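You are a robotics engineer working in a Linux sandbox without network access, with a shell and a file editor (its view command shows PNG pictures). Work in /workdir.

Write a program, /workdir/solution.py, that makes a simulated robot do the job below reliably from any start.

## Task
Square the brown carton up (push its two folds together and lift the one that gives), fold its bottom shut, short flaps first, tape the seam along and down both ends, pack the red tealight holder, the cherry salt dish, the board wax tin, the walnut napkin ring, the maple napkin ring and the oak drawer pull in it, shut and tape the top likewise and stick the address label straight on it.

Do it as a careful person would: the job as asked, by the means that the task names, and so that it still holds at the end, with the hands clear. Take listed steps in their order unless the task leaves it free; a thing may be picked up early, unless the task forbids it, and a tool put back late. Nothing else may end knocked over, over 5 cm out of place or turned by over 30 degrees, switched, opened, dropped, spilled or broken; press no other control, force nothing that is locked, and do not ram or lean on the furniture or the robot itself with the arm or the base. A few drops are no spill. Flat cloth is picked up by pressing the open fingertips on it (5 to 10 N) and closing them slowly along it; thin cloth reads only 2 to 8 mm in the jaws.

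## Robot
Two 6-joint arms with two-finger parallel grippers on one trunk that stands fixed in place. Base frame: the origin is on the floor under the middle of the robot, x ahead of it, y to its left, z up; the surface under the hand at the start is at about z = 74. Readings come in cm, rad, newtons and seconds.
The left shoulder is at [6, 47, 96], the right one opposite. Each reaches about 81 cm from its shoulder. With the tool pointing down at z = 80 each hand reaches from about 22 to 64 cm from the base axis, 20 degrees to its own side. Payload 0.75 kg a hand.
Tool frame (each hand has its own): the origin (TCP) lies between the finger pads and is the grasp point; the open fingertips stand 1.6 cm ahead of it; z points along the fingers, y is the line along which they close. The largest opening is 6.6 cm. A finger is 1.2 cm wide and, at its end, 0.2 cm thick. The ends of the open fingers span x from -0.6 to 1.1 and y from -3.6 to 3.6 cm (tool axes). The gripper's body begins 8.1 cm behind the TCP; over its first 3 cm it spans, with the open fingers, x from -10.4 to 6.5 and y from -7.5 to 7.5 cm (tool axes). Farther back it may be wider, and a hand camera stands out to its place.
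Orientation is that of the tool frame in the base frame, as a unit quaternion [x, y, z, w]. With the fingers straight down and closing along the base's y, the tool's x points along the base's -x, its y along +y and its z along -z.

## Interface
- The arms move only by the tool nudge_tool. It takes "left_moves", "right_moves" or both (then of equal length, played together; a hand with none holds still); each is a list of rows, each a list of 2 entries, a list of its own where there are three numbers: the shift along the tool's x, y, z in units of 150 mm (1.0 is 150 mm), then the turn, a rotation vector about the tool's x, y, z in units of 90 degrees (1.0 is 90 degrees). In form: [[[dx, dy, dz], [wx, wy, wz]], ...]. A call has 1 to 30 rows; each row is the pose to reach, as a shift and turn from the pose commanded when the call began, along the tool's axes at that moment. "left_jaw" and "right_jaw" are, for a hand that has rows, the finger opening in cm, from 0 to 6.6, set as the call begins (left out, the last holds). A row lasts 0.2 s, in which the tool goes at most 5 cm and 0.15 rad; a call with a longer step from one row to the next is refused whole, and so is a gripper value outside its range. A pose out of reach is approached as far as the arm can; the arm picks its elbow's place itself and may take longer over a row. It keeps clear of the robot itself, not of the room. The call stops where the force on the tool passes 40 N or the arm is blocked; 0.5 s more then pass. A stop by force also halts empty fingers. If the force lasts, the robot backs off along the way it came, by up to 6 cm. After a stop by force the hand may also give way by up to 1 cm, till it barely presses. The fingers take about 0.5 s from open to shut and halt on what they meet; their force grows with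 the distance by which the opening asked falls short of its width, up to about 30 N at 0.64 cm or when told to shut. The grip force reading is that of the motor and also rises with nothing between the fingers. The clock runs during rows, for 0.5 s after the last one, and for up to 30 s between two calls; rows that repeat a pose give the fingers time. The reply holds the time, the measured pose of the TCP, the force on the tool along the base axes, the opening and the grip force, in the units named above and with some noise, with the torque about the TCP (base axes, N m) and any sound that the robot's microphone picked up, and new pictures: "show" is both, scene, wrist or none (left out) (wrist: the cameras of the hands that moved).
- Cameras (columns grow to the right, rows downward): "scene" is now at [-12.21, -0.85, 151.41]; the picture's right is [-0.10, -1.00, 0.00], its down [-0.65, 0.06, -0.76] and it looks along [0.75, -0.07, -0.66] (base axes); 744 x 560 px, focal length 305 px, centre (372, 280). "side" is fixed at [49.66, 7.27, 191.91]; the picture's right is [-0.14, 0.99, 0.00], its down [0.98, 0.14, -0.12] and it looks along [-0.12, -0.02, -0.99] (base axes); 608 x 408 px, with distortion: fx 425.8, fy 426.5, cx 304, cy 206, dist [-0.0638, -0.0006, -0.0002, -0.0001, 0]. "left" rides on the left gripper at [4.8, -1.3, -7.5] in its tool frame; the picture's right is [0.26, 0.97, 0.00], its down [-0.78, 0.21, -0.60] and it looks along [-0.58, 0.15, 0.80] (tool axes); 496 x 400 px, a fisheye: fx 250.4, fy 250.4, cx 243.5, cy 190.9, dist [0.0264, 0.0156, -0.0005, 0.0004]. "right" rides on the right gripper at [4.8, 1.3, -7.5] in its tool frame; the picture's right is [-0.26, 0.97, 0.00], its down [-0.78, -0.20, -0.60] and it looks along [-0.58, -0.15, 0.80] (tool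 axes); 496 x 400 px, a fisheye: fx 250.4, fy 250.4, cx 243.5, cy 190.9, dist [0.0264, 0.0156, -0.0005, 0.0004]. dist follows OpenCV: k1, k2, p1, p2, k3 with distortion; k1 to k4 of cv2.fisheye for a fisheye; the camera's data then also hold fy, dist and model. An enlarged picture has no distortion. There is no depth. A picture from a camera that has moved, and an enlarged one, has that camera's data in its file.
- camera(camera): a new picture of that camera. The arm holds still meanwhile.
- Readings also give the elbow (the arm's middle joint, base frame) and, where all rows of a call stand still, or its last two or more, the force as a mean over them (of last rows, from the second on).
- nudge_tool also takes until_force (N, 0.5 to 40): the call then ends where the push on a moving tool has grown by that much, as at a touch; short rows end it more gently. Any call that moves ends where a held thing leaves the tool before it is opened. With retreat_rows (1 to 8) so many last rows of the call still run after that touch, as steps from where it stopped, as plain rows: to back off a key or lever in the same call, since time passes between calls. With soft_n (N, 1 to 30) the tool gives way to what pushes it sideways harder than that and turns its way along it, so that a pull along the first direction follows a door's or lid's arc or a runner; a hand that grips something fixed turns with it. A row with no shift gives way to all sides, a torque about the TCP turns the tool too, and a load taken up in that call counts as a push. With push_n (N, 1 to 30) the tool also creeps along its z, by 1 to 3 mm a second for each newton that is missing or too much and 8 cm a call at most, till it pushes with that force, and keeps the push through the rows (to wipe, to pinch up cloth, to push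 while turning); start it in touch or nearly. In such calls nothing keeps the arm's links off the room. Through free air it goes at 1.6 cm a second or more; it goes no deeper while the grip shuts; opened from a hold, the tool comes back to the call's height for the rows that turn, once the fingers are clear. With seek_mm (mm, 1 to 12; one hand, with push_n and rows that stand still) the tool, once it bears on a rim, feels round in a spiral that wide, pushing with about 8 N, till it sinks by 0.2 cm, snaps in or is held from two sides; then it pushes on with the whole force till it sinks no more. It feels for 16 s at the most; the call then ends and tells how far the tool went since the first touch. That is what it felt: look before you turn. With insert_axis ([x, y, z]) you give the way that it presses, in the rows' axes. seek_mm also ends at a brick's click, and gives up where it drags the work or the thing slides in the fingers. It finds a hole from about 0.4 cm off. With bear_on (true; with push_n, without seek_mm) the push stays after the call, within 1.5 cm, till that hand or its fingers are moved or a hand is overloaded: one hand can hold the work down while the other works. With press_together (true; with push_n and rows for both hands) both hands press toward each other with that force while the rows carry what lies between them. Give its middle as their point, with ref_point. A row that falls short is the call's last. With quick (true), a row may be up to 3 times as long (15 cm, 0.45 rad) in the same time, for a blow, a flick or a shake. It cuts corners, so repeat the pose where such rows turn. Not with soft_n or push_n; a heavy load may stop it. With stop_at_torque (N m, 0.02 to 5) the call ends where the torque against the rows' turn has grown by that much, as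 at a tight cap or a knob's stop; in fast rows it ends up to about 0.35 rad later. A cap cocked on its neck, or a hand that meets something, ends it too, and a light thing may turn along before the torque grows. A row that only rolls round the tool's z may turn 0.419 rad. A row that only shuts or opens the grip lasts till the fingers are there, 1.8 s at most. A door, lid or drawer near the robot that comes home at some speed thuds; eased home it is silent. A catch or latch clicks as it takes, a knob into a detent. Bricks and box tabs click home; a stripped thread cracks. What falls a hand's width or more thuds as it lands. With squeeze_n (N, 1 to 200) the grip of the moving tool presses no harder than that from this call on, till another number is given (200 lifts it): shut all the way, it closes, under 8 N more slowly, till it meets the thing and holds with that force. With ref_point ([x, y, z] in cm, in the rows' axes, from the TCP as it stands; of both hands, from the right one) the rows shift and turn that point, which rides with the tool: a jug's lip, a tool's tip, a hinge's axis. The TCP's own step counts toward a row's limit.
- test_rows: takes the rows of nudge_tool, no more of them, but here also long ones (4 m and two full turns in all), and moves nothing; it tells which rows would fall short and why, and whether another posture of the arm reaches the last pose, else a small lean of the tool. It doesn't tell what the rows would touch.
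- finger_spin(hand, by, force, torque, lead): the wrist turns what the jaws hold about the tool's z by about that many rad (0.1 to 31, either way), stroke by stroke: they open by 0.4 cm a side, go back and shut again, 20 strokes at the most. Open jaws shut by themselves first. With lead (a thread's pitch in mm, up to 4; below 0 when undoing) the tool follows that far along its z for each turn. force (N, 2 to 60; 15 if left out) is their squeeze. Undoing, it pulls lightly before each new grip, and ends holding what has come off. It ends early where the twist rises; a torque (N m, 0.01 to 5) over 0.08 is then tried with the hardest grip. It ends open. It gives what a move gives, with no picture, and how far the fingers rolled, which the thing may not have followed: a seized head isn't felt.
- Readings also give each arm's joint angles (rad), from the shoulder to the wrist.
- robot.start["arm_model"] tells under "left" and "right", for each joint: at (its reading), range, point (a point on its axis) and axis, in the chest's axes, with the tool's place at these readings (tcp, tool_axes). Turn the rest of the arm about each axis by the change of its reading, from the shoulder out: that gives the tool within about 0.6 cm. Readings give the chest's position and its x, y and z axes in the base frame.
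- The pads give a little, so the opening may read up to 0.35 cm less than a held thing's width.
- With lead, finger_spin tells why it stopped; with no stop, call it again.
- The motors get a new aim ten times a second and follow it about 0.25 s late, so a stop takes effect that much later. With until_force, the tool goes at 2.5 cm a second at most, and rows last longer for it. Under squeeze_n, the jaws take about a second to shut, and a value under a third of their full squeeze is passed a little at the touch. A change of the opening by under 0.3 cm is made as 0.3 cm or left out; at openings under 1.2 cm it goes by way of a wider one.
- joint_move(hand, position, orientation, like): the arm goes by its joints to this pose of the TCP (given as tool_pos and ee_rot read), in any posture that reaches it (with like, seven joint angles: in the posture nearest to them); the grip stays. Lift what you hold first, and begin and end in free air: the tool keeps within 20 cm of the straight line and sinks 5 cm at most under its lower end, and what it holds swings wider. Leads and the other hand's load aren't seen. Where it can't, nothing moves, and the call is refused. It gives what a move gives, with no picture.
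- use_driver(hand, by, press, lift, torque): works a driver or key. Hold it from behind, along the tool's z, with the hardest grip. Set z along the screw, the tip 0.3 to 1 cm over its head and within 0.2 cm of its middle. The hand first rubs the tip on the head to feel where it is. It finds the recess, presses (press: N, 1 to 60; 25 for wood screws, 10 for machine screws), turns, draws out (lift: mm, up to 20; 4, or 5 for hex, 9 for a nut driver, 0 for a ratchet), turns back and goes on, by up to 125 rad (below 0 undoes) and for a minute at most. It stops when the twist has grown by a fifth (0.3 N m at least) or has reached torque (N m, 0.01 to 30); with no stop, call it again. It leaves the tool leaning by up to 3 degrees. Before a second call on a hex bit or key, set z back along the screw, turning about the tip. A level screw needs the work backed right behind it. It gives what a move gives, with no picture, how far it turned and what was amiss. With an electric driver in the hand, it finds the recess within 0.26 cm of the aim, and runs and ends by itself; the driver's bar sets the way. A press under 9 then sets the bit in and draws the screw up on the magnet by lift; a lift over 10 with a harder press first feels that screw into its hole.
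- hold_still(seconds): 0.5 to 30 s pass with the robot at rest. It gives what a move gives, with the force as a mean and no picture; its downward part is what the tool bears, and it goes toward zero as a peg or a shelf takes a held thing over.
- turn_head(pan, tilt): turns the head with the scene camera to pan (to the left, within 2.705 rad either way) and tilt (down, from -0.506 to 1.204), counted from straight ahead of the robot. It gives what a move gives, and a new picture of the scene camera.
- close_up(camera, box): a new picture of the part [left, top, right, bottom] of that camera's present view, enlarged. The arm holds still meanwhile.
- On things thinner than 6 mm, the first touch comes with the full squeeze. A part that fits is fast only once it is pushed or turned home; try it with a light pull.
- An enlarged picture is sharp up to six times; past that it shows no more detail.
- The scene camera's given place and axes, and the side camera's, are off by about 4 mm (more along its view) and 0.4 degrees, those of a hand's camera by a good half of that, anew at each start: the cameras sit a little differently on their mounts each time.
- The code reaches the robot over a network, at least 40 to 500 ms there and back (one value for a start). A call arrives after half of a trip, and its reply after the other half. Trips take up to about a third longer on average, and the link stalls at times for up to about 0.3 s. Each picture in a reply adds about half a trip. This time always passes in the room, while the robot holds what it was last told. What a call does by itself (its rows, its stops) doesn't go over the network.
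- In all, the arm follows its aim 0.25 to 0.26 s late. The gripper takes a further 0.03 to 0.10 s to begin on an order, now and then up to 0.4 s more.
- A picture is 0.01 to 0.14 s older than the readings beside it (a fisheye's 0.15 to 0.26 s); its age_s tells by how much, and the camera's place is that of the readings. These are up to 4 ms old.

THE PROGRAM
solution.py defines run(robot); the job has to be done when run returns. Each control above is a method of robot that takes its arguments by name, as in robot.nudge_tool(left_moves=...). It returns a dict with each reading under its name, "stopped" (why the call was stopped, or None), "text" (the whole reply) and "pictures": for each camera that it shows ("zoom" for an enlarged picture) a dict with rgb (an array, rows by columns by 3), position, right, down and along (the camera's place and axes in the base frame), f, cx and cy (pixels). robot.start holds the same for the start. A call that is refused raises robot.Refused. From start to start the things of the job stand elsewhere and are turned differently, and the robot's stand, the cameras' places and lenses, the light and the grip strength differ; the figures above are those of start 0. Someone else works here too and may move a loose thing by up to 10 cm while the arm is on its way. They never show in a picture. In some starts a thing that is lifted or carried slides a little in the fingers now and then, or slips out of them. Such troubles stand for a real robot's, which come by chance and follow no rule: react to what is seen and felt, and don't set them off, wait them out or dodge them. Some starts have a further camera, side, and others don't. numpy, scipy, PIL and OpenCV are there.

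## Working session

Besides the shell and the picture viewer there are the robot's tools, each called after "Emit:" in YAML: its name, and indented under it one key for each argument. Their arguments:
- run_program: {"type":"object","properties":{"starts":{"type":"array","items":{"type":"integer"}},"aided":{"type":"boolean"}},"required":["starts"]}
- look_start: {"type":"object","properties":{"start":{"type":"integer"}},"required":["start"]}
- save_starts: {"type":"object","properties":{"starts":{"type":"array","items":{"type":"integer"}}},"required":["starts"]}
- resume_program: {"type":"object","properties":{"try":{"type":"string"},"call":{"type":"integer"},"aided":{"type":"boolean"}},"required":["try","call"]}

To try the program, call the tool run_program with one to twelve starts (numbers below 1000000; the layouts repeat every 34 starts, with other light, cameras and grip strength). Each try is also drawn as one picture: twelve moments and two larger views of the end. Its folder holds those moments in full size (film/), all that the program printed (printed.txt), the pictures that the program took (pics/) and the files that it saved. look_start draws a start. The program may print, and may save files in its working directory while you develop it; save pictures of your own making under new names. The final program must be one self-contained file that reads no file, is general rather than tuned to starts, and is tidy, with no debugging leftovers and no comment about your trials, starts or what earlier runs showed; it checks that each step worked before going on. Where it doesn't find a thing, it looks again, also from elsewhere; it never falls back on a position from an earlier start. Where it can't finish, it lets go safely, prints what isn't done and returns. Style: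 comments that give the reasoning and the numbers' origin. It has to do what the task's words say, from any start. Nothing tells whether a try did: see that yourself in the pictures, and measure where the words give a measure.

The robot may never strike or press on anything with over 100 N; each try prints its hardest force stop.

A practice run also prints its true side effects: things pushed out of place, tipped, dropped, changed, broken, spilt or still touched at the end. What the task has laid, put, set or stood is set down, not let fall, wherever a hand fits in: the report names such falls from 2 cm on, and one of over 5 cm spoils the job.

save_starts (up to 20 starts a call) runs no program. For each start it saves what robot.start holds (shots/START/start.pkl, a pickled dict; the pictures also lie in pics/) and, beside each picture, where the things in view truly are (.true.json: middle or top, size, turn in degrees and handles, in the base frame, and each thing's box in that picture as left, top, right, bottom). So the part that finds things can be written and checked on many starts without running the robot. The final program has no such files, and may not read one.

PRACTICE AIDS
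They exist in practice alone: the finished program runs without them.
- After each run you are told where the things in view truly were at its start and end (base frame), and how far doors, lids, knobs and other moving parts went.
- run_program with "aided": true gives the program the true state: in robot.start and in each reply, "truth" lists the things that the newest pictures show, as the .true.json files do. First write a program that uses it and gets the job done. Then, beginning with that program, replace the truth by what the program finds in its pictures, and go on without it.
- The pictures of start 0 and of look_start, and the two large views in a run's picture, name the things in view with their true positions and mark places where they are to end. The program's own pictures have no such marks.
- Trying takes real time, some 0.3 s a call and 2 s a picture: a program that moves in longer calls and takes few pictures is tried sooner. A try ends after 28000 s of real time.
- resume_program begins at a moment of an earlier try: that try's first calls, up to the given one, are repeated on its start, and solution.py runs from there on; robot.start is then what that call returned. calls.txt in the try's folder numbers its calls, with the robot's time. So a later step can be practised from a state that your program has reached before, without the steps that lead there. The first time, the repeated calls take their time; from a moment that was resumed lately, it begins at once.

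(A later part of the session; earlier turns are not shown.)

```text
truly, parts that move: brown carton left bottom flap turns from 90 (shut) to 0 (open) degrees: 0 at the start, 0 to 150.1 on the way, 89.7 at the end; brown carton front bottom flap turns from 90 (shut) to 0 (open) degrees: 0 at the start, -7.2 to 90.3 on the way, 90 at the end; brown carton back bottom flap turns from 90 (shut) to 0 (open) degrees: 0 at the start, -8.7 to 90.4 on the way, 90 at the end; brown carton left wall turns from 90 (shut) to 0 (open) degrees: 2 at the start, 2 to 135 on the way, 89.4 at the end; brown carton back wall turns from 90 (shut) to 0 (open) degrees: 178 at the start, 45 to 178 on the way, 90.6 at the end; brown carton left top flap turns from 90 (shut) to 0 (open) degrees: 0 at the start, 0 to 141.3 on the way, 90 at the end; brown carton front top flap turns from 90 (shut) to 0 (open) degrees: 0 at the start, -87.5 to 90.3 on the way, 90.2 at the end; brown carton back top flap turns from 90 (shut) to 0 (open) degrees: 0 at the start, -86.3 to 90.3 on the way, 90.2 at the end
Trouble with shutting and taping its top: tape is missing on the seam and the near end.
The carton is packed, taped and labelled.

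start 7: the program ran to its end; ended at 1120 s after 458 calls; force stops 0; side effects: none; picture: runs/092_start7/film.png
truly, at the start (base frame, cm): red tealight holder middle [58.1, 25.1, 76.9], turned 170.0 degrees; brown carton inside top [41.4, 5.4, 82.3], turned -92.0 degrees; cherry salt dish middle [52.5, 43.8, 76.7], turned 170.0 degrees; board wax tin middle [49.4, 26.7, 76.3], turned 170.0 degrees; walnut napkin ring middle [61.2, 42.2, 76.7], turned 170.0 degrees; maple napkin ring middle [51.0, 35.2, 76.7], turned 170.0 degrees; oak drawer pull middle [59.6, 33.7, 76.9], turned 170.0 degrees; address label middle [47.3, -46.3, 81.5], turned -95.0 degrees; brown carton back bottom flap middle [36.3, -10.5, 75.1], turned to 0.0 degrees (shut 90.0, open 0.0); brown carton front bottom flap middle [36.8, 5.5, 74.2], turned to 0.0 degrees (shut 90.0, open 0.0); brown carton left bottom flap middle [37.2, 8.5, 74.8], turned to 0.0 degrees (shut 90.0, open 0.0); brown carton back wall middle [45.5, -10.8, 75.1], turned to 178.0 degrees (shut 90.0, open 0.0); brown carton left wall middle [46.0, 8.2, 74.8], turned to 2.0 degrees (shut 90.0, open 0.0); order board middle [55.3, 34.4, 74.6], turned 170.0 degrees; brown carton left top flap middle [54.7, 8.0, 74.8], turned to 0.0 degrees (shut 90.0, open 0.0); brown carton back top flap middle [54.6, -11.0, 75.1], turned to 0.0 degrees (shut 90.0, open 0.0)
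truly, at the end (base frame, cm): brown carton middle [33.9, -7.8, 79.2], turned 153.0 degrees; red tealight holder middle [38.7, 3.3, 76.2], turned 159.0 degrees; brown carton inside top [37.6, -0.5, 74.8], turned 153.0 degrees; cherry salt dish middle [36.5, -4.7, 76.0], turned 173.0 degrees; board wax tin middle [32.8, 5.7, 75.9], turned 171.0 degrees; walnut napkin ring middle [47.0, -1.2, 76.2], turned 169.0 degrees; maple napkin ring middle [43.8, -7.3, 76.2], turned -175.0 degrees; oak drawer pull middle [28.1, 0.6, 76.5], turned -118.0 degrees; address label middle [35.6, -4.2, 84.5], turned 62.0 degrees; label feeder middle [50.5, -46.6, 77.7], turned -95.0 degrees; red tape gun middle [43.5, -28.3, 76.9], turned -10.0 degrees; order board middle [55.3, 34.4, 74.6], turned 170.0 degrees
truly, parts that move: brown carton back bottom flap turns from 90 (shut) to 0 (open) degrees: 0 at the start, -6 to 90.4 on the way, 90 at the end; brown carton front bottom flap turns from 90 (shut) to 0 (open) degrees: 0 at the start, -4.3 to 90.4 on the way, 90 at the end; brown carton left bottom flap turns from 90 (shut) to 0 (open) degrees: 0 at the start, 0 to 154.7 on the way, 89.7 at the end; brown carton back wall turns from 90 (shut) to 0 (open) degrees: 178 at the start, 45 to 178 on the way, 90.8 at the end; brown carton left wall turns from 90 (shut) to 0 (open) degrees: 2 at the start, 2 to 135 on the way, 89.2 at the end; brown carton left top flap turns from 90 (shut) to 0 (open) degrees: 0 at the start, 0 to 140.5 on the way, 90 at the end; brown carton back top flap turns from 90 (shut) to 0 (open) degrees: 0 at the start, -86.9 to 90.3 on the way, 90.2 at the end; brown carton front top flap turns from 90 (shut) to 0 (open) degrees: 0 at the start, -86.5 to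 90.3 on the way, 90.2 at the end
Trouble with shutting and taping its bottom: the tape gun doesn't sit right in the fingers.
The carton is packed, taped and labelled.

start 10: the program ran to its end; ended at 969 s after 426 calls; force stops 0; side effects: none; picture: runs/092_start10/film.png
truly, at the start (base frame, cm): red tealight holder middle [60.0, 30.0, 76.9], turned -144.0 degrees; brown carton inside top [41.8, 6.4, 82.3], turned -105.0 degrees; cherry salt dish middle [42.7, 39.0, 76.7], turned -144.0 degrees; board wax tin middle [52.9, 24.9, 76.3], turned -144.0 degrees; walnut napkin ring middle [49.8, 44.1, 76.7], turned -144.0 degrees; maple napkin ring middle [47.8, 31.9, 76.7], turned -144.0 degrees; oak drawer pull middle [54.9, 37.1, 76.9], turned -144.0 degrees; address label middle [44.9, -47.7, 81.5], turned -124.0 degrees; brown carton back bottom flap middle [33.1, -7.8, 75.1], turned to 0.0 degrees (shut 90.0, open 0.0); brown carton back wall middle [42.0, -10.2, 75.1], turned to 178.0 degrees (shut 90.0, open 0.0); brown carton front bottom flap middle [37.3, 7.6, 74.2], turned to 0.0 degrees (shut 90.0, open 0.0); brown carton left bottom flap middle [38.4, 10.4, 74.8], turned to 0.0 degrees (shut 90.0, open 0.0); brown carton left wall middle [46.9, 8.2, 74.8], turned to 2.0 degrees (shut 90.0, open 0.0); brown carton back top flap middle [50.8, -12.6, 75.1], turned to 0.0 degrees (shut 90.0, open 0.0); brown carton front top flap middle [54.9, 2.9, 74.2], turned to 0.0 degrees (shut 90.0, open 0.0); brown carton left top flap middle [55.3, 5.9, 74.8], turned to 0.0 degrees (shut 90.0, open 0.0)
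truly, at the end (base frame, cm): brown carton middle [32.5, -7.3, 79.2], turned 151.0 degrees; red tealight holder middle [37.6, 3.5, 76.2], turned -117.0 degrees; brown carton inside top [36.5, -0.2, 74.8], turned 151.0 degrees; cherry salt dish middle [35.7, -4.4, 76.0], turned -140.0 degrees; board wax tin middle [31.7, 6.1, 75.9], turned -94.0 degrees; walnut napkin ring middle [45.7, -1.4, 76.2], turned -134.0 degrees; maple napkin ring middle [42.4, -7.4, 76.2], turned -134.0 degrees; oak drawer pull middle [26.9, 1.1, 76.5], turned -109.0 degrees; address label middle [34.6, -3.7, 84.5], turned 61.0 degrees; label feeder middle [47.7, -49.6, 77.7], turned -124.0 degrees; red tape gun middle [44.6, -29.3, 76.9], turned -8.0 degrees; order board middle [51.4, 34.5, 74.6], turned -144.0 degrees
truly, parts that move: brown carton back bottom flap turns from 90 (shut) to 0 (open) degrees: 0 at the start, -5.1 to 90.4 on the way, 90 at the end; brown carton back wall turns from 90 (shut) to 0 (open) degrees: 178 at the start, 45 to 178 on the way, 90.3 at the end; brown carton front bottom flap turns from 90 (shut) to 0 (open) degrees: 0 at the start, -2.6 to 90.3 on the way, 90 at the end; brown carton left bottom flap turns from 90 (shut) to 0 (open) degrees: 0 at the start, 0 to 152.7 on the way, 89.7 at the end; brown carton left wall turns from 90 (shut) to 0 (open) degrees: 2 at the start, 2 to 135 on the way, 89.7 at the end; brown carton back top flap turns from 90 (shut) to 0 (open) degrees: 0 at the start, -85.6 to 90.3 on the way, 90.2 at the end; brown carton front top flap turns from 90 (shut) to 0 (open) degrees: 0 at the start, -85.8 to 90.3 on the way, 90.2 at the end; brown carton left top flap turns from 90 (shut) to 0 (open) degrees: 0 at the start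, 0 to 141.3 on the way, 90 at the end
The carton is packed, taped and labelled.
```

```bash
cd /workdir; cat dev/LL; grep RETRY runs/092_*/log.txt | cut -c1-220; cat dev/p/h_tape.py
```

```text
#!/bin/bash
# logs of all starts of run(s) $1 ; $2 = grep pattern
cd /workdir; for d in $(ls -d runs/$1_* | sort -V); do echo "#### $d"; grep -E "${2:-.}" $d/log.txt | cut -c1-${3:-200}; done
runs/092_start1/log.txt:RETRY [231] stopped in row 5 (left hand): the held thing left the tool; the commanded pose is now the measured one ['g', 'pack', 'go', 'move', 'move']
runs/092_start1/log.txt:RETRY [287] stopped in row 5 (left hand): the held thing left the tool; the commanded pose is now the measured one ['g', 'pack', 'go', 'move', 'move']
runs/092_start12/log.txt:RETRY [386] tape is missing on the seam and the near end ['g', 'seal', 'run', 'inspect']
runs/092_start26/log.txt:RETRY [185] tape is missing on the seam ['g', 'seal', 'run', 'inspect']
runs/092_start26/log.txt:RETRY [253] tape is missing on the seam ['g', 'seal', 'run', 'inspect']
runs/092_start26/log.txt:RETRY [329] tape is missing on the seam ['g', 'seal', 'run', 'inspect']
runs/092_start30/log.txt:RETRY [315] a short flap has stayed up ['g', 'seal', 'shut']
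runs/092_start30/log.txt:RETRY [339] a short flap has stayed up ['g', 'seal', 'shut']
runs/092_start30/log.txt:RETRY [367] stopped in row 6 (left hand): the arm was blocked (hand on something outside); the commanded pose is now the measured one ['g', 'seal', 'shut', 'fold_long_flaps', 'push']
runs/092_start30/log.txt:RETRY [395] stopped in row 3 (left hand): the arm was blocked (hand on something outside); the commanded pose is now the measured one ['g', 'seal', 'shut', 'fold_long_flaps', 'push']
runs/092_start7/log.txt:RETRY [144] the tape gun doesn't sit right in the fingers ['g', 'seal', 'run', 'lay_strip', 'measure_gun']


# ---------------------------------------------------------------------------------------------
# Taping
# ---------------------------------------------------------------------------------------------

class Taping(GunHandling):
    # Tool axes in the gun's frame. Slanted toward the head, the fingers let the wrist follow all pitches.
    HELD = frame_zy(leaning((-X, 30)), -Y)
    # For each N of their squeeze, the pads hold 1.4 N cm before the handle twists between them and
    # wedges them apart, and then 0.23 N cm more for each degree.
    HOLD, GIVE = 1.4, 0.23
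    # The heavy gun is carried low, and tipped only so far that it would fall back on its plate.
    CARRIED = 0.7
    # What the scene camera sees of the standing gun: the roll, the roller and the tape between them.
    MARKS = np.concatenate([circle(5.3 * Z, 5.4, -140, 140, 24), circle(5.3 * Z, 3.75, count=24),
                            circle(0.5 * Z, 5.4, -130, -50, 8), circle(ROLLER + 2.5 * Z, 1.22, count=12),
                            line((4.8, 2.5, 5.3), (9.5, -6.6, 5.3), 1)[3:],
                            line((11.6, -6.7, 0.5), (11.6, -6.7, 5.3), 1)])

    def __init__(self, bench):
        super().__init__(bench)
        self.held = self.HELD  # the tool's axes in the frame of an upright gun
        self.aside = 0.0  # by how much the roller is aimed left of the seam, to end up on it
        self.squeeze = None  # the force of the grip on the handle

    def holding(self, roller, axes, force=NONE):
        """The hand's pose for a place of the roller, the gun's axes and a push on the roller.

        Pushed, the gun turns between the pads about the fingers' length, so the hand turns back
        by as much; else the push would fall short, and the roller would bear on one end only.
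        """
        R = axes @ self.held
        lever = R @ self.right.push_at
        weight, middle = self.right.load[0]
        torque = (np.cross(lever, force) + np.cross(R @ middle, weight)) @ axes[:, 2]
        torque /= np.clip(self.squeeze, 23, 30)  # the range in which HOLD and GIVE apply
        twist = (torque - np.clip(torque, -self.HOLD, self.HOLD)) / self.GIVE
        return roller - lever, turn(R[:, 2], -twist / (R[:, 2] @ axes[:, 2])) @ R, force

    def over_table(self, roller, axes, clearance):
        """The hand's pose for a gun whose roller is over a point, and which clears the table."""
        height = TABLE + clearance - ((self.HULL - ROLLER) @ axes[2]).min()
        return level(roller) + height * Z + axes @ (self.GRIP - ROLLER), axes @ self.HELD

    def way_up(self, place):
        """Lifted flat, the gun would swing in the jaws; so its head stays down while it is tipped up."""
        return [self.at_handle(place, self.HELD)] + [
            self.over_table(placed(ROLLER, *place), tipped_gun(share, place[2]),
                            np.interp(share, [0, 0.2, 0.5, self.CARRIED], [0, 0.6, 0.8, 3]))
            for share in np.linspace(0.1, self.CARRIED, 7)]

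    def beside_carton(self):
        """Where the gun leaves the table: near the shoulder, which lifts more from there."""
        carton = self.carton
        return self.over_table(carton.centre + 19 * carton.e - 17 * carton.n,
                               tipped_gun(self.CARRIED, carton.yaw + 20), 3)

    def near_seam(self, along, aside, up, pitch):
        carton = self.carton
        return self.holding(carton.top + along * carton.e + aside * carton.n + up * Z, gun_axes(pitch, carton.e))

    def lifting_place(self):
        """The nearest place at which the hand clears the deck and the wrist can stand the gun up."""
        gun = self.gun

        def room(place):
            return self.room(gun.points(place)[::4])

        tight = min(room(gun.place) - 0.2, 1)
        for change in by_size(range(-12, 13), range(-8, 13, 2), range(-24, 25, 8)):
            way = self.way_up(gun.place + change)
            head = np.concatenate([p + (self.HULL - self.GRIP) @ self.HELD @ R.T for p, R in way[3:]])
            way = [raised(way[0], by) for by in (14, 10, 6, 3)] + way
            spare = change.any()  # for the error of the slide
            # With the standing gun over 62 cm from its axis, the shoulder stalls.
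            if (np.linalg.norm(level(gun.at(ROLLER, gun.place + change) - self.right.shoulder)) < 62 - spare and
                    self.right.ease(*way) > 4 + 2 * spare and
                    self.room(np.r_[swept(way, 5), head]) > 0.4 + 0.4 * spare and
                    all(room(gun.place + change * share) > tight for share in (0.33, 0.67, 1))):
                log('  gun', gun.place.round(1), change)
                return gun.place + change
        raise Trouble('there is no room to stand the tape gun up')

    def lift_gun(self):
        self.held, self.aside = self.HELD, 0.0
        self.squeeze = self.body.reading['right_grasp_force']
        self.right.load = [(self.WEIGHT, self.HELD.T @ (self.MIDDLE - self.GRIP))]
        self.right.push_at = self.HELD.T @ (ROLLER - self.GRIP)
        self.body.go(self.right, self.way_up(self.gun.place), step=1.5, twist=0.07)
        log_gun(self, 'stands')
        self.body.go(self.right, self.beside_carton(), step=2, twist=0.07)
        log_gun(self, 'beside')

    def lay_gun_down(self):
        """From wherever it is: off the carton, over to its place and down the way it came."""
        body, right, carton = self.body, self.right, self.carton
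        way = self.way_up(self.gun.place)
        p, R = right.aim[:2]
        roller = p + R @ right.push_at
        if (roller - carton.top) @ carton.n > -12:
            rise = carton.top[2] + 6 - roller[2]
            # A stalled shoulder lifts again only once the hand has come nearer to it.
            body.go(right, [(p + up * Z - 4 * carton.n, R) for up in (min(rise, 1), rise)], step=1.5)
            body.go(right, [self.near_seam(4, -17, 5, 65), self.beside_carton()], step=2, twist=0.07)
            log_gun(self, 'beside')
        else:
            way = way[:1 + np.argmin([np.linalg.norm(pose[0] - p) for pose in way])]
        body.go(right, way[::-1], step=1.5, twist=0.07)

    def return_gun(self):
        """Lays it down where it was lifted. If it has slipped out, it is fetched from where it fell."""
        right = self.right
        for _ in range(5):
            with suppress(Halted):
                if self.holds_gun():
                    self.lay_gun_down()
                    self.let_gun_go()
                    return
        print('The tape gun has left the fingers before it was laid down.')
        log('RETRY gun slipped', Dev.n)
        self.fell_at = right.aim[0] + right.aim[1] @ right.push_at
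        self.bench.draw_back()
        with suppress(Trouble):  # it is tried again when the gun is needed
            self.slide_home()

    def measure_gun(self):
        """The gun's weight tilts it in the jaws, by up to 12 degrees or 4 cm at the roller."""
        p, R = self.body.pose(self.right)
        axes = R @ self.HELD.T

        def strokes(slip):  # a rotation vector in degrees, and a shift along the handle
            return p + slip[3] * axes[:, 0] + (self.MARKS - self.GRIP) @ (axes @ spin(rad(slip[:3]))).T

        def merit(slip, blur=4):  # flat pads leave it little room to turn about its other axes
            return edges.agreement(strokes(slip), blur).mean() - (0.005, 0, 0.01, 0.02) @ slip ** 2

        edges = self.bench.edges(strokes(np.zeros(4)), 5)
        slip = max((vec(0, tilt, twist, 0) for tilt in range(-8, 17) for twist in (-2, 0, 2)), key=merit)
        for blur, share in ((4, 1), (1, 0.3)):
            slip, fit = climb(lambda trial: merit(trial, blur), slip, share * vec(1, 1, 1, 0.3), 3)
        log('  gun in hand', slip.round(1), f'{fit:.2f}')
        if fit < 0.45:  # it has slid farther than its weight takes it
            raise Trouble("the tape gun doesn't sit right in the fingers")
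        tilt = rad(slip[1]) * Y
        self.right.push_at = self.HELD.T @ (spin(tilt) @ (ROLLER - self.GRIP) + slip[3] * X)
        # Set quite upright, it would swing back by two thirds of the tilt at the first push. Left
        # to lean by over 7 degrees, it would stand on the roller's rim and keel over farther.
        self.held = spin(rad(max(slip[1] / 3, slip[1] - 6)) * Y).T @ self.HELD

    def roll(self, *spots, step=0.7, twist=0.05):
        """Takes the roller through spots: along the seam, up from the top, pitch, push along, push up.

        Tape sticks to the seam only within about 1.5 cm of it, so each call corrects the next.
        """
        carton = self.carton
        self.body.heard = []
        # Twisted by a wall's push, the gun yields to the right: by so many cm per N on the near
        # wall, where its weight adds to the twist, and by 0.7 of that on the far one.
        drift = np.interp(self.squeeze, (21, 25, 33), (0.32, 0.2, 0.09))
        self.body.go(self.right, [
            self.holding(carton.top + along * carton.e + up * Z +
                         (self.aside + drift * max(-push, 0.7 * push)) * carton.n,
                         gun_axes(pitch, carton.e), push * carton.e + push_up * Z)
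            for along, up, pitch, push, push_up in spots], step=step, twist=twist)
        off = (self.body.pose(self.right)[0] - self.right.aim[0]) @ carton.n + self.aside
        p, R = self.body.pose(self.right)
        off += (R - self.right.aim[1]) @ self.right.push_at @ carton.n
        self.aside = np.clip(self.aside - 0.6 * off, -1.2, 1.2)
        log_gun(self, str(spots[-1]))
        if spots[-1][:2] in Dev.shots: log_side(self, str(spots[-1]))

    def hold_aside(self):
        """The left hand leaves the seam to the gun and presses near the long wall instead."""
        carton, body = self.carton, self.body
        p, R, _ = self.left.aim
        body.go(self.left, [(p + 1.5 * Z, R), (p + 5 * Z - carton.e + 2 * carton.n, R),
                            (p + 6 * Z + 10 * carton.n, R)], step=2)
        R = frame_zx(leaning((carton.n, 38)), -carton.n)
        spot = carton.top + 6.5 * carton.n
        self.fly(self.left, tip_at(spot + 5 * Z + 2.5 * carton.n, R), left_jaw=0)
        body.go(self.left, [tip_at(spot + 1.5 * Z, R), tip_at(spot + 0.2 * Z, R, 18 * Z)], step=1)

    def lay_strip(self):
        """Up the far wall, along the seam and down the near wall, with the roller lifted at the edges."""
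        body = self.body
        wall, top = LENGTH / 2 + CARD + 1.25, 1.35  # the roller's middle when it touches them
        far, near = 6, -6  # the walls' push on the roller; tape sticks from about 4.5 N on
        body.go(self.right, [self.near_seam(17, -16, 1, 70), self.near_seam(17, -4, 4, 87)], step=2.5, twist=0.06)
        self.measure_gun()
        self.roll((17, 3, 88, 0, 0), (wall + 1.5, -5, 94, 0, 0), step=2)
        self.roll((wall, -5, 105, 0, 0))
        self.roll((wall, -5, 105, far, 0))
        self.roll((wall, -3, 105, far, 0))
        self.roll((wall, -0.8, 105, far, 0))
        self.roll((wall, -0.8, 102, 0, 0), (wall + 0.5, 0.8, 98, 0, 0), (wall - 0.5, 2.6, 95, 0, 0), (8.3, 2.6, 90, 0, 0))
        self.roll((8.3, top, 90, 0, 8))
        self.roll((6.5, top, 88, 0, 8))
        self.hold_aside()
        self.roll((1.5, top, 83, 0, 8))
        self.roll((-4, top, 77, 0, 8))
        self.roll((-9.8, top, 72, 0, 8))
        self.roll((-9.8, top, 72, 0, 0), (-10, 2.6, 70, 0, 0), (-14, 2.3, 55, 0, 0))
        # The tape bridges the corner only if the roller comes down within 2 cm of it.
        self.roll((-14, -1.45, 38, 0, 0), (-wall, -1.45, 38, 0, 0))
        self.roll((-wall, -1.45, 38, near, 0))
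        self.roll((-wall, -5.4, 38, near, 0), step=0.4)
        # From a pitch of 47 on, the blade meets the wall and cuts the tape.
        self.roll((-wall, -5.2, 53, -3, 0))
        self.roll((-wall, -5.2, 53, 0, 0), (-wall - 2, -4, 55, 0, 0))
        self.roll((-16, 0, 65, 0, 0), (-16, 6, 72, 0, 0), step=2, twist=0.08)

    def across(self, view, points, first, last):
        """The tints on lines across the seam, from first to last cm left of some points."""
        offsets = np.linspace(first, last, 49)[:, None] * self.carton.n
        return sample(view.tints(), view.project(points[..., None, :] + offsets))

    def seam_taped(self, view):
        """A bare seam shows as a line that is darker by about 0.7; the tape hides it."""
        alongs = np.linspace(-10.2, 10.2, 12)[:, None] + np.linspace(-0.3, 0.3, 5)
        light = self.across(view, self.carton.top + alongs[..., None] * self.carton.e, -1.2, 1.2)
        light = light[..., 2].mean(axis=1)
        log('  seam', (100 * (np.median(light, axis=1) - light.min(axis=1))).round().astype(int))
        return np.all(np.median(light, axis=1) - light.min(axis=1) < 0.2)

    def end_taped(self, view, way):
        """On the walls the tape is more orange than the card beside it, by 0.35 or more."""
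        points = self.carton.top + (LENGTH / 2 + CARD) * way - np.arange(1, 5.1, 0.25)[:, None] * Z
        middle, *sides = (self.across(view, points, *band).mean(axis=1) @ vec(1, -1, 0)
                          for band in ((-1.5, 1.5), (3.3, 4.5), (-4.5, -3.3)))
        log('  end', (10 * (middle - np.max(sides, axis=0))).round().astype(int))
        return np.all(middle - np.max(sides, axis=0) > 0.15)

    def inspect(self):
        """Looks for the tape on the seam and on both ends; only a hand's camera sees the far one."""
        scene = self.bench.see_carton().view
        carton = self.carton
        e, n = carton.e, carton.n
        end = (LENGTH / 2 + CARD) * e
        pose = carton.top + end + 5.6 * e - 3 * n + 3 * Z, frame_zx(0.4 * n - 0.9 * Z, e)
        beside = pose[0] - 10 * n + 4 * Z, pose[1]
        self.fly(self.right, beside, right_jaw=6.6)
        self.body.go(self.right, pose, hold=1)
        behind = self.bench.hand_view(self.right, carton.top + end - 3 * Z, 6)
        self.body.go(self.right, beside)
        self.bench.retire(self.right)
        log_view(self, 'far leg', behind); log_view(self, 'taped', scene)
        parts = {'the far end': self.end_taped(behind, e), 'the seam': self.seam_taped(scene),
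                 'the near end': self.end_taped(scene, -e)}
        bare = [part for part, taped in parts.items() if not taped]
        if bare:
            raise Trouble('tape is missing on ' + ' and '.join(bare))

    def make_ready(self):
        if self.fell_at is not None:
            self.slide_home()
        self.bench.spot(self.gun)
        self.slide_gun(self.lifting_place())

    def run(self):
        """Tapes the flaps that the left hand holds shut."""
        self.grip_gun(self.HELD)
        try:
            self.lift_gun()
            self.lay_strip()
        finally:
            self.return_gun()
        self.rise(3, self.left)
        self.bench.draw_back()
        self.inspect()
```

```bash
cd /workdir; cat dev/p/g_fold.py; cat dev/p/k_job.py; cat dev/p/dev.py
```

```text
# ---------------------------------------------------------------------------------------------
# Folding the flaps at the carton's upper end
# ---------------------------------------------------------------------------------------------

def on_flap(angle, radius, force=0):
    """A fingertip on the outer face of a flap: (inward, up) from the crease, and the flap's push."""
    along = vec(np.sin(rad(angle)), np.cos(rad(angle)))
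    out = vec(-along[1], along[0])
    return radius * along + CARD * out, force * out


def in_air(inward, up):
    return vec(inward, up), vec(0, 0)


class Folding(Step):
    """Opposite flaps are always pushed at once, since the carton is too light to stay put."""

    def at_short_flaps(self, spot, push, leans):
        """Left hand at the near flap, right hand at the far one, each leaning outward.

        They also lean to their own sides, from tips on the other side of the seam, so that their
        bodies pass between the long flaps.
        """
        carton, poses = self.carton, []
        for side, lean in zip((-1, 1), leans):
            out, aside = side * carton.e, side * carton.n
            point = (carton.top + (LENGTH / 2 + CARD / 2 - spot[0]) * out + 2.5 * aside
                     + (spot[1] - 0.6) * Z)
            poses.append(tip_at(point, frame_zx(leaning((-aside, 15), (out, lean)), -aside),
                                push[1] * Z - push[0] * out))
        return poses

    def at_long_flaps(self, spot, push, lean):
        """Each hand at the long flap on its side, leaning outward, with its block outside."""
        carton, poses = self.carton, []
        for out, block_side in ((carton.n, carton.n), (-carton.n, 0.6 * carton.e - carton.n)):
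            point = carton.top + (WIDTH / 2 + CARD / 2 - spot[0]) * out + (spot[1] - 0.2) * Z
            poses.append(tip_at(point, frame_zx(leaning((out, lean)), -block_side),
                                push[1] * Z - push[0] * out))
        return poses

    def aside(self, poses, by, up):
        return [(pose[0] + side * by * self.carton.n + up * Z, pose[1]) for pose, side in zip(poses, (1, -1))]

    def spread_long_flaps(self):
        """Bends the long flaps out and down, which makes room for the hand that packs."""
        self.reach(self.at_long_flaps(*in_air(-2, 16), 15), left_jaw=0, right_jaw=0)
        self.hands([self.at_long_flaps(*in_air(2.5, up), 12) for up in (10.5, 6.3)], step=2)
        self.hands([self.at_long_flaps(*in_air(*spot), 10)
                    for spot in ((-2, 6.3), (-5, 4.5), (-6.5, 2), (-6.5, 0.3))], step=1)
        self.body.wait(3)
        self.hands([self.at_long_flaps(*in_air(*spot), 12) for spot in ((-5, 4), (-3, 9), (-6, 15))], step=2)
        self.bench.retire()
        self.bench.carton = self.carton.changed([4, 6], -45)
        self.bench.see_carton(shape=[4, 5, 6, 7], arm=self.left)
        if self.carton.flaps[LONG].max() > -30:
            raise Trouble('a long flap has sprung back')

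    def fold_short_flaps(self):
        """A crease springs back by up to 60 degrees, so the flaps go well into the carton."""
        start = in_air(-2.8 + min(0, 6.3 * np.sin(rad(self.carton.flaps[SHORT].min()))), 6.3)
        poses = self.at_short_flaps(*start, (15, -8))
        self.reach(self.aside(poses, 16, 7), left_jaw=0, right_jaw=0)
        self.hands([self.aside(poses, 4, 2.5), poses], step=2.5)
        for angle, radius, force, leans in ((-3, 6.3, 0, (15, -8)), (10, 6.3, 8, (15, -3)),
                                            (35, 6.3, 7, (16, 5)), (65, 6.2, 7, (18, 12)),
                                            (90, 5.6, 7, (18, 14)), (115, 5, 6, (10, 9)),
                                            (138, 4.6, 6, (3, 3)), (149, 4.4, 7, (0, 0))):
            self.hands([self.at_short_flaps(*on_flap(angle, radius, force), leans)], step=1)
            log_flaps(self, f'short {angle}')
        self.body.wait(4)
        self.hands([self.at_short_flaps(*in_air(*spot), leans) for spot, leans in (
            ((3.5, -1), (5, 3)), ((3, 5), (10, 3)), ((3, 9.5), (15, -8)))], step=1.5)
        self.hands([self.aside([arm.aim for arm in self.body.arms], by, up) for by, up in ((5, 2.5), (13, 6))])
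        log_flaps(self, 'short free')

    def short_flaps_down(self):
        self.bench.carton = self.carton.changed([5, 7], 88)
        edges = self.bench.see_carton()
        for flap in SHORT:
            down, up = (max(self.carton.flap_fit(edges, flap, angle) for angle in angles)
                        for angles in (range(76, 125, 4), range(-20, 60, 4)))
            log(f'  flap {flap} down {down:.2f} up {up:.2f}')
            if up > down + 0.1:
                self.bench.carton = self.carton.changed(4 + flap, 0)
        return self.carton.flaps[SHORT].min() > 0

    def fold_long_flaps(self):
        first = min(self.carton.flaps[LONG].min(), 0)
        outside = on_flap(first, 6.5)[0] + vec(-3.2, 0)
        self.reach(self.at_long_flaps(*in_air(outside[0] - 1, 16), 32))
        self.hands([self.at_long_flaps(*in_air(*outside), 32)], step=2.5)

        def push(*stages, **options):
            self.hands([self.at_long_flaps(*on_flap(angle, 6.4, force), 32) for angle, force in stages],
                       step=1, **options)
            log_flaps(self, f'long {stages[-1]}')

        push((first, 0), (first + 12, 4), (max(first + 30, 0), 7))
        # At 25 degrees they meet the edges of short flaps that aren't quite level, and have to
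        # wedge them down. The hands stay 1 cm farther apart than aimed, or 3 if that hasn't worked.
        for force in (8, 13, 18, 23):
            push((35, force), hold=2)
            if (self.body.lag(self.left) - self.body.lag(self.right)) @ self.carton.n < 1.8:
                break
        else:
            push((first, 0))
            raise Trouble('the long flaps jam on the short ones')
        push((60, 8), (80, 8), (91, 10))
        self.body.wait(6)
        self.hands([self.at_long_flaps(*in_air(*spot), 30) for spot in ((4.5, 4), (2, 8), (-4, 13))], step=2)
        self.bench.carton = self.carton.changed([4, 6], 52)

    def hold_shut(self):
        """The open left hand comes down astride the seam before the long flaps have sprung back far."""
        carton, body = self.carton, self.body
        R = frame_zy(-Z + 0.15 * carton.e, carton.n)
        spot = carton.top - 4 * carton.e
        self.bench.retire(self.right)
        self.fly(self.left, tip_at(spot + 9 * Z, R), left_jaw=6.6)
        log_flaps(self, 'above')
        body.go(self.left, [tip_at(spot + 4.5 * Z, R), tip_at(spot + 0.5 * Z, R, 6 * Z), tip_at(spot, R, 15 * Z)],
                step=1)
        log_flaps(self, 'held'); log_hand(self, 'held', self.left)
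        self.bench.carton = carton.changed([3, 4, 5, 6, 7], 90)
        self.bench.see_carton(hidden=0.11)  # by the hand, and the seam perhaps by tape

    def shut(self):
        self.bench.retire()
        self.bench.see_carton(shape=[4, 5, 6, 7], arm=self.left)
        if self.carton.flaps[LONG].max() < 25:  # else an earlier attempt has got beyond this
            self.fold_short_flaps()
            if not self.short_flaps_down():
                raise Trouble('a short flap has stayed up')
        self.fold_long_flaps()
        self.hold_shut()


# ---------------------------------------------------------------------------------------------
# The job
# ---------------------------------------------------------------------------------------------

ATTEMPTS = 4  # at each step; every one starts from a fresh look at the carton


class Job:
    PUT_BACK = 'putting the tape gun back'

    def __init__(self, bench):
        self.bench = bench
        turning, packing = Turning(bench), Packing(bench)
        self.folding, self.taping = Folding(bench), Taping(bench)
        self.steps = [
            ('finding the things', bench.prepare),
            ('squaring the carton up', Squaring(bench).run),
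            ('standing it bottom up', turning.stand_on_top_flaps),
            ('shutting and taping its bottom', self.seal),
            ('turning it over', turning.turn_over),
            ('moving it within reach', turning.shunt),
            ('opening its top', self.folding.spread_long_flaps),
            *((f'packing the {ware.name}', partial(packing.pack, ware)) for ware in bench.goods),
            ('shutting and taping its top', self.seal),
            (self.PUT_BACK, self.taping.slide_home),
            ('sticking the label on', Labelling(bench).run)]

    def seal(self):
        self.taping.make_ready()
        self.folding.shut()
        self.taping.run()

    def attempt(self, what, step):
        """Tells whether the step was done."""
        for attempt in range(ATTEMPTS):
            try:
                if attempt:
                    self.bench.regain()
                step()
                return True
            except Trouble as trouble:
                log_trouble(trouble)
                print(f'Trouble with {what}: {trouble}.')
        return False

    def tidy_up(self):
        for step in (self.bench.draw_back, self.taping.slide_home, self.bench.draw_back):
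            with suppress(Trouble):
                step()

    def run(self):
        undone = []
        for index, (what, step) in enumerate(self.steps):
            if not self.attempt(what, step):
                self.tidy_up()
                undone.append(what)
                if what != self.PUT_BACK:  # all other steps build on one another
                    undone += [later for later, _ in self.steps[index + 1:]]
                    break
        print(f'Not done: {"; ".join(undone)}.' if undone else 'The carton is packed, taped and labelled.')


def run(robot):
    Job(Bench(Body(robot))).run()


# ================================ development only ================================
import pickle, glob, time, os
from PIL import Image
np.set_printoptions(precision=2, suppress=True, linewidth=200)
def log(*a):
    with open('log.txt', 'a') as f: print(*a, file=f)
class Dev:
    shots = [(-12.6, -5.4)]; n = 0; seen = {}; truth = {}; body = None
_call = Body.call
def call(self, control, **k):
    Dev.body = self
    r = _call(self, control, **k); Dev.n += 1
    if r.get('truth'): Dev.truth = {t['name']: t for t in r['truth']}; Dev.seen.update(Dev.truth)
    if r.get('stopped'): log(f'  [{Dev.n}] stopped:', r['stopped'][:160])
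    for l in r['text'].splitlines():
        if 'out of reach' in l: log(f'  [{Dev.n}]', l[:200])
    if r.get('pictures'):
        with open('pics.pkl', 'ab') as f:
            pickle.dump(dict(n=Dev.n, reading={k: v for k, v in self.reading.items() if k not in ('pictures', 'text', 'truth', 'arm_model')}, truth=dict(Dev.seen), now=list(Dev.truth)), f)
    return r
Body.call = call
def st(tag='', hands='lr', tr=None):
    b = Dev.body; f = lambda v: ','.join(f'{x:.1f}' for x in v); o = f'[{Dev.n}] {tag}'
    for arm in b.arms:
        if arm.name[0] in hands: o += f' | {arm.name[0]} tip={f(b.tip(arm))} e={f(b.lag(arm))} F={",".join("%.0f" % x for x in b.reading[arm.name + "_force"])} w={b.opening(arm)}'
    log(o + (' | ' + trs(tr) if tr else ''))
def trs(keys='all'):
    o = []
    for n, t in Dev.truth.items():
        if n == 'brown carton': o.insert(0, f'C {t["centre"]} yaw {t["yaw"]:.0f} tilt {t["tilt"]}')
        elif 'now' in t: o.append(''.join(w[0] for w in n[13:].replace(" flap", "").replace("bottom", "B").replace("top", "T").split()) + f'={t["now"]:.0f}')
    return ' '.join(sorted(x for x in o if keys == 'all' or x[0] == 'C' or x[:2] in keys.split()))
def save(job, tag):
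    st0 = job.body.start; job.body.start = {k: v for k, v in st0.items() if k != 'arm_model'}
    rb = job.body.robot; rd = job.body.reading; job.body.robot = None; job.body.reading = {k: v for k, v in rd.items() if k not in ('pictures', 'arm_model')}
    def flat(o, memo={}): return o
    import copyreg, io
    class P(pickle.Pickler):
        def reducer_override(s, o):
            if type(o).__name__ in CLASSES and not isinstance(o, type): return (eval, (f"__import__('types').SimpleNamespace(cls_='{type(o).__name__}')",), o.__dict__)
            return NotImplemented
    with open(f'ck_{tag}.pkl', 'wb') as f: P(f).dump((job, Dev.n, Dev.seen))
    job.body.robot = rb; job.body.reading = rd; log(f'== {tag} at call {Dev.n}')
CLASSES = ('Body', 'Arm', 'Bench', 'Carton', 'Thing', 'FingerShot', 'View')
def revive(o, memo):
    if id(o) in memo: return memo[id(o)]
    if hasattr(o, 'cls_'):
        n = memo[id(o)] = object.__new__(globals()[o.cls_]); n.__dict__.update({k: revive(v, memo) for k, v in o.__dict__.items() if k != 'cls_'}); return n
    if type(o) in (list, tuple): return type(o)(revive(v, memo) for v in o)
    if type(o) is dict: return {k: revive(v, memo) for k, v in o.items()}
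    return o
def restore(robot, run, tag):
    """run: glob of run folders; the checkpoint whose truth is nearest to robot.start's is taken"""
    now = {t['name']: t for t in robot.start.get('truth') or []}; best = []
    for f in sorted(glob.glob(f'/workdir/runs/{run}*/ck_{tag}.pkl')):
        raw, n, seen = pickle.load(open(f, 'rb')); rd = raw.body.reading
        d = sum(np.abs(np.subtract(t['centre'], seen[k]['centre'])).sum() for k, t in now.items() if k in seen and 'centre' in t)
        d += sum(np.abs(np.subtract(rd[k], robot.start[k])).sum() for k in ('left_tool_pos', 'right_tool_pos') if k in robot.start)
        best.append((round(d, 1), -len(best), f, raw, n, seen))
    d, _, f, raw, Dev.n, Dev.seen = min(best, key=lambda b: b[:2]); log('restored', f, d)
    Dev.start = int(f.split('start')[-1].split('/')[0].split('_')[0])
    job = revive(raw, {}); job.body.robot = robot; Dev.body = job.body
    return job
_plan = Body.plan
def plan(self, ways, *a):
    rows = _plan(self, ways, *a); Dev.rows = [{arm.name: r[arm] for arm in r} for r in rows]; return rows
Body.plan = plan
_move = Body.move
def move(self, *a, **k):
    try: _move(self, *a, **k)
    finally:
        with open('moves.pkl', 'ab') as f:
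            pickle.dump(dict(n=Dev.n, rows=getattr(Dev, 'rows', None), hold=k.get('hold', 0), tag=getattr(Dev, 'tag', ''), zero={a.name: a.errors for a in self.arms}, load={a.name: a.load for a in self.arms},
                             reading={k: v for k, v in self.reading.items() if k not in ('pictures', 'text', 'truth', 'arm_model')}), f)
Body.move = move
def ctruth():
    t = Dev.seen['brown carton']; return vec(*t['centre'][:2], t['yaw'])
def log_seen(c):
    t = Dev.seen.get('brown carton', {}); log(f'  [{Dev.n}] seen', c.state[:4].round(1), c.state[4:8].round(), f'fit {c.fit:.2f}', trs())
def log_fold(job, tag):
    l, r = job.corners(); t = Dev.seen['brown carton']
    log(f'  [{Dev.n}] {tag}: h {l[2]-74:.2f},{r[2]-74:.2f} span {np.linalg.norm(r-l):.2f}', f"lw {Dev.seen['brown carton left wall']['now']:.0f}/{t['tilt']:.0f} yaw {t['yaw']:.0f}")

def cpose():
    """true carton: tube middle, e, n (standing only)"""
    c = Dev.seen['brown carton']; a = rad(c['yaw']); u = vec(np.cos(a), np.sin(a), 0); e = u if u[0] > 0 else -u
    b = Dev.truth.get('brown carton back wall')
    if b is not None and 'brown carton' in Dev.truth: m = (vec(*c['centre']) + vec(*b['centre'])) / 2
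    else: m = vec(*c['centre']) + 8.17 * left_of(u) * (1 if c['centre'][2] > 83 else -1)
    return m, e, left_of(e)
def cstr():
    m, e, n = cpose(); return f'C {m[0]:.1f},{m[1]:.1f},{m[2]-74:.1f} y{azimuth(e):.0f} t{Dev.seen["brown carton"]["tilt"]:.0f} w{Dev.seen["brown carton left wall"]["now"]:.0f}'
def fstr(end=None):
    if end is None: end = 'bottom' if Dev.seen['brown carton']['centre'][2] > 83 else 'top'
    return end[0] + ' ' + ' '.join(f'{w[0]}{Dev.truth.get(f"brown carton {w} {end} flap", {}).get("now", np.nan):.0f}' for w in ('left', 'right', 'front', 'back'))
def f1(v): return ','.join(f'{x:.1f}' for x in v)
def log_hand(step, tag, *arms):
    b = step.body
    log(f'  [{Dev.n}] {tag}:', *[f'{a.name[0]} lag {f1(b.lag(a))} w {b.opening(a)} |' for a in arms], cstr())
def log_flaps(step, tag):
    b = step.body; log(f'  [{Dev.n}] {tag}:', fstr(), '| lag', *[f1(b.lag(a)) for a in b.arms], cstr())
def log_gun(step, tag):
    b = step.body; g = Dev.seen['red tape gun']; C = vec(*g['centre']); H = vec(*g['handles'][0]); u = unit(C - H)
    p, R = b.pose(b.right); w = unit(np.cross(u, R[:, 1])); a = turn(w, 10.25) @ u; r = C + 14 * a + 5.1 * np.cross(w, a)
    m, e, n = cpose(); top = m + 5.2 * Z; d = r - top; v = p + R @ b.right.push_at - top
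    log(f'  [{Dev.n}] {tag}: roller {d@e:.1f},{d@n:.1f},{d[2]:.1f} rigid {v@e:.1f},{v@n:.1f},{v[2]:.1f} p{deg(np.arctan2(-a[2], a@e)):.0f} lean {deg(np.arcsin(a@n)):.0f} lag {f1(b.lag(b.right))} w {b.opening(b.right)} M {np.dot(b.reading["right_moment"], n):.2f} H {f1(R.T @ (H - p))}', ','.join(b.heard), fstr()[-7:], cstr()[:-7])
def log_goods(step):
    m, e, n = cpose()
    log('    ', *[f"{k.split()[-2][:4]}({d@e:.1f},{d@n:.1f},{t['foot_top_z'][0]-74:.1f})t{t['tilt']:.0f}" for k in Packing.SLOTS if k in Dev.seen for t in [Dev.seen[k]] for d in [vec(*t['centre']) - m] if np.linalg.norm(d) < 13], cstr())
def log_label(step, tag):
    t = Dev.seen['address label']; m, e, n = cpose(); d = vec(*t['centre']) - m - 5.2 * Z; b = step.body
    log(f'  [{Dev.n}] {tag}: label {d@e:.1f},{d@n:.1f},{d[2]:.1f} yaw {wrap(t["yaw"]-azimuth(e)-90,180):.0f} tilt {t["tilt"]} lag {f1(b.lag(b.right))} w {b.opening(b.right)}', cstr())
def log_seen(c):
    log(f'  [{Dev.n}] seen', f1(c.state[:4]), c.state[4:8].round().astype(int), f'fit {c.fit:.2f} |', cstr(), fstr())
NAMES = 'seen square stand tape1 over shunt spread p1 p2 p3 p4 p5 pack tape2 home label'.split()
def log_trouble(t):
    import traceback
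    log('RETRY', f'[{Dev.n}]', t, [f.name for f in traceback.extract_tb(t.__traceback__)][1:6]); st('x'); log(cstr(), fstr())
def drive(robot, first=None, last='label', run='*', tries=4):
    """runs the steps from `first` (restored from the checkpoint before it) to `last`"""
    import traceback
    globals()['ATTEMPTS'] = tries
    try:
        i = NAMES.index(first or 'seen')
        bench = restore(robot, run, NAMES[i - 1]) if i else Bench(Body(robot)); Dev.body = bench.body
        job = Job(bench); names = [n for n in NAMES if n not in NAMES[7:13 - len(bench.goods)]]
        todo = [(n, s) for n, s in zip(names, job.steps) if i <= NAMES.index(n) <= NAMES.index(last)]
        def wrapped(name, f):
            def g():
                Dev.tag = name; f(); save(bench, name)
                if name == 'seen': open('places.txt', 'w').write(repr(dict(front=float(bench.front), back=float(bench.back), **{t.name: [round(float(v), 2) for v in t.place] for t in [bench.gun, bench.board, bench.label] + bench.goods})))
            return g
        job.steps = [(what, wrapped(n, f)) for n, (what, f) in todo]; job.run()
        return bench
    except Exception: log('CRASH', traceback.format_exc())

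def log_shot(step, tag, arm, points, margin):
    log_view(step, tag, step.bench.view(points, margin) if arm is None else step.bench.hand_view(arm, points, margin))
def log_view(step, tag, v):
    with open('views.pkl', 'ab') as f:
        pickle.dump(dict(n=Dev.n, tag=tag, step=Dev.tag, rgb=v.rgb.astype(np.uint8), position=v.position, right=v.axes[0], down=v.axes[1], along=v.axes[2], f=v.f, cx=v.centre[0], cy=v.centre[1], truth=dict(Dev.seen),
                         carton=(step.carton.state, step.carton.height), places={t.name: t.place for t in step.bench.goods + [step.bench.gun, step.bench.label]}, poses=[step.body.pose(a) for a in step.body.arms]), f)
def log_side(step, tag):
    b = step.body; p, R = b.pose(b.right); pt = p + R @ b.right.push_at
    if 'side' in b.start['pictures']:
        w = View(b.start['pictures']['side']); log_view(step, 'side ' + tag, View(step.bench.close_up('side', w.size, w.project(pt[None]), 10 * w.scale(pt))))
    log_shot(step, 'scene ' + tag, None, pt + 3 * Z, 10)
def _safe(f):
    def g(*a, **k):
        try: return f(*a, **k)
        except Exception as x: log('  logfail', f.__name__, repr(x)); return ''
    return g
for _n in [n for n in globals() if n.startswith('log_') or n in ('cstr', 'fstr', 'st')]: globals()[_n] = _safe(globals()[_n])
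```

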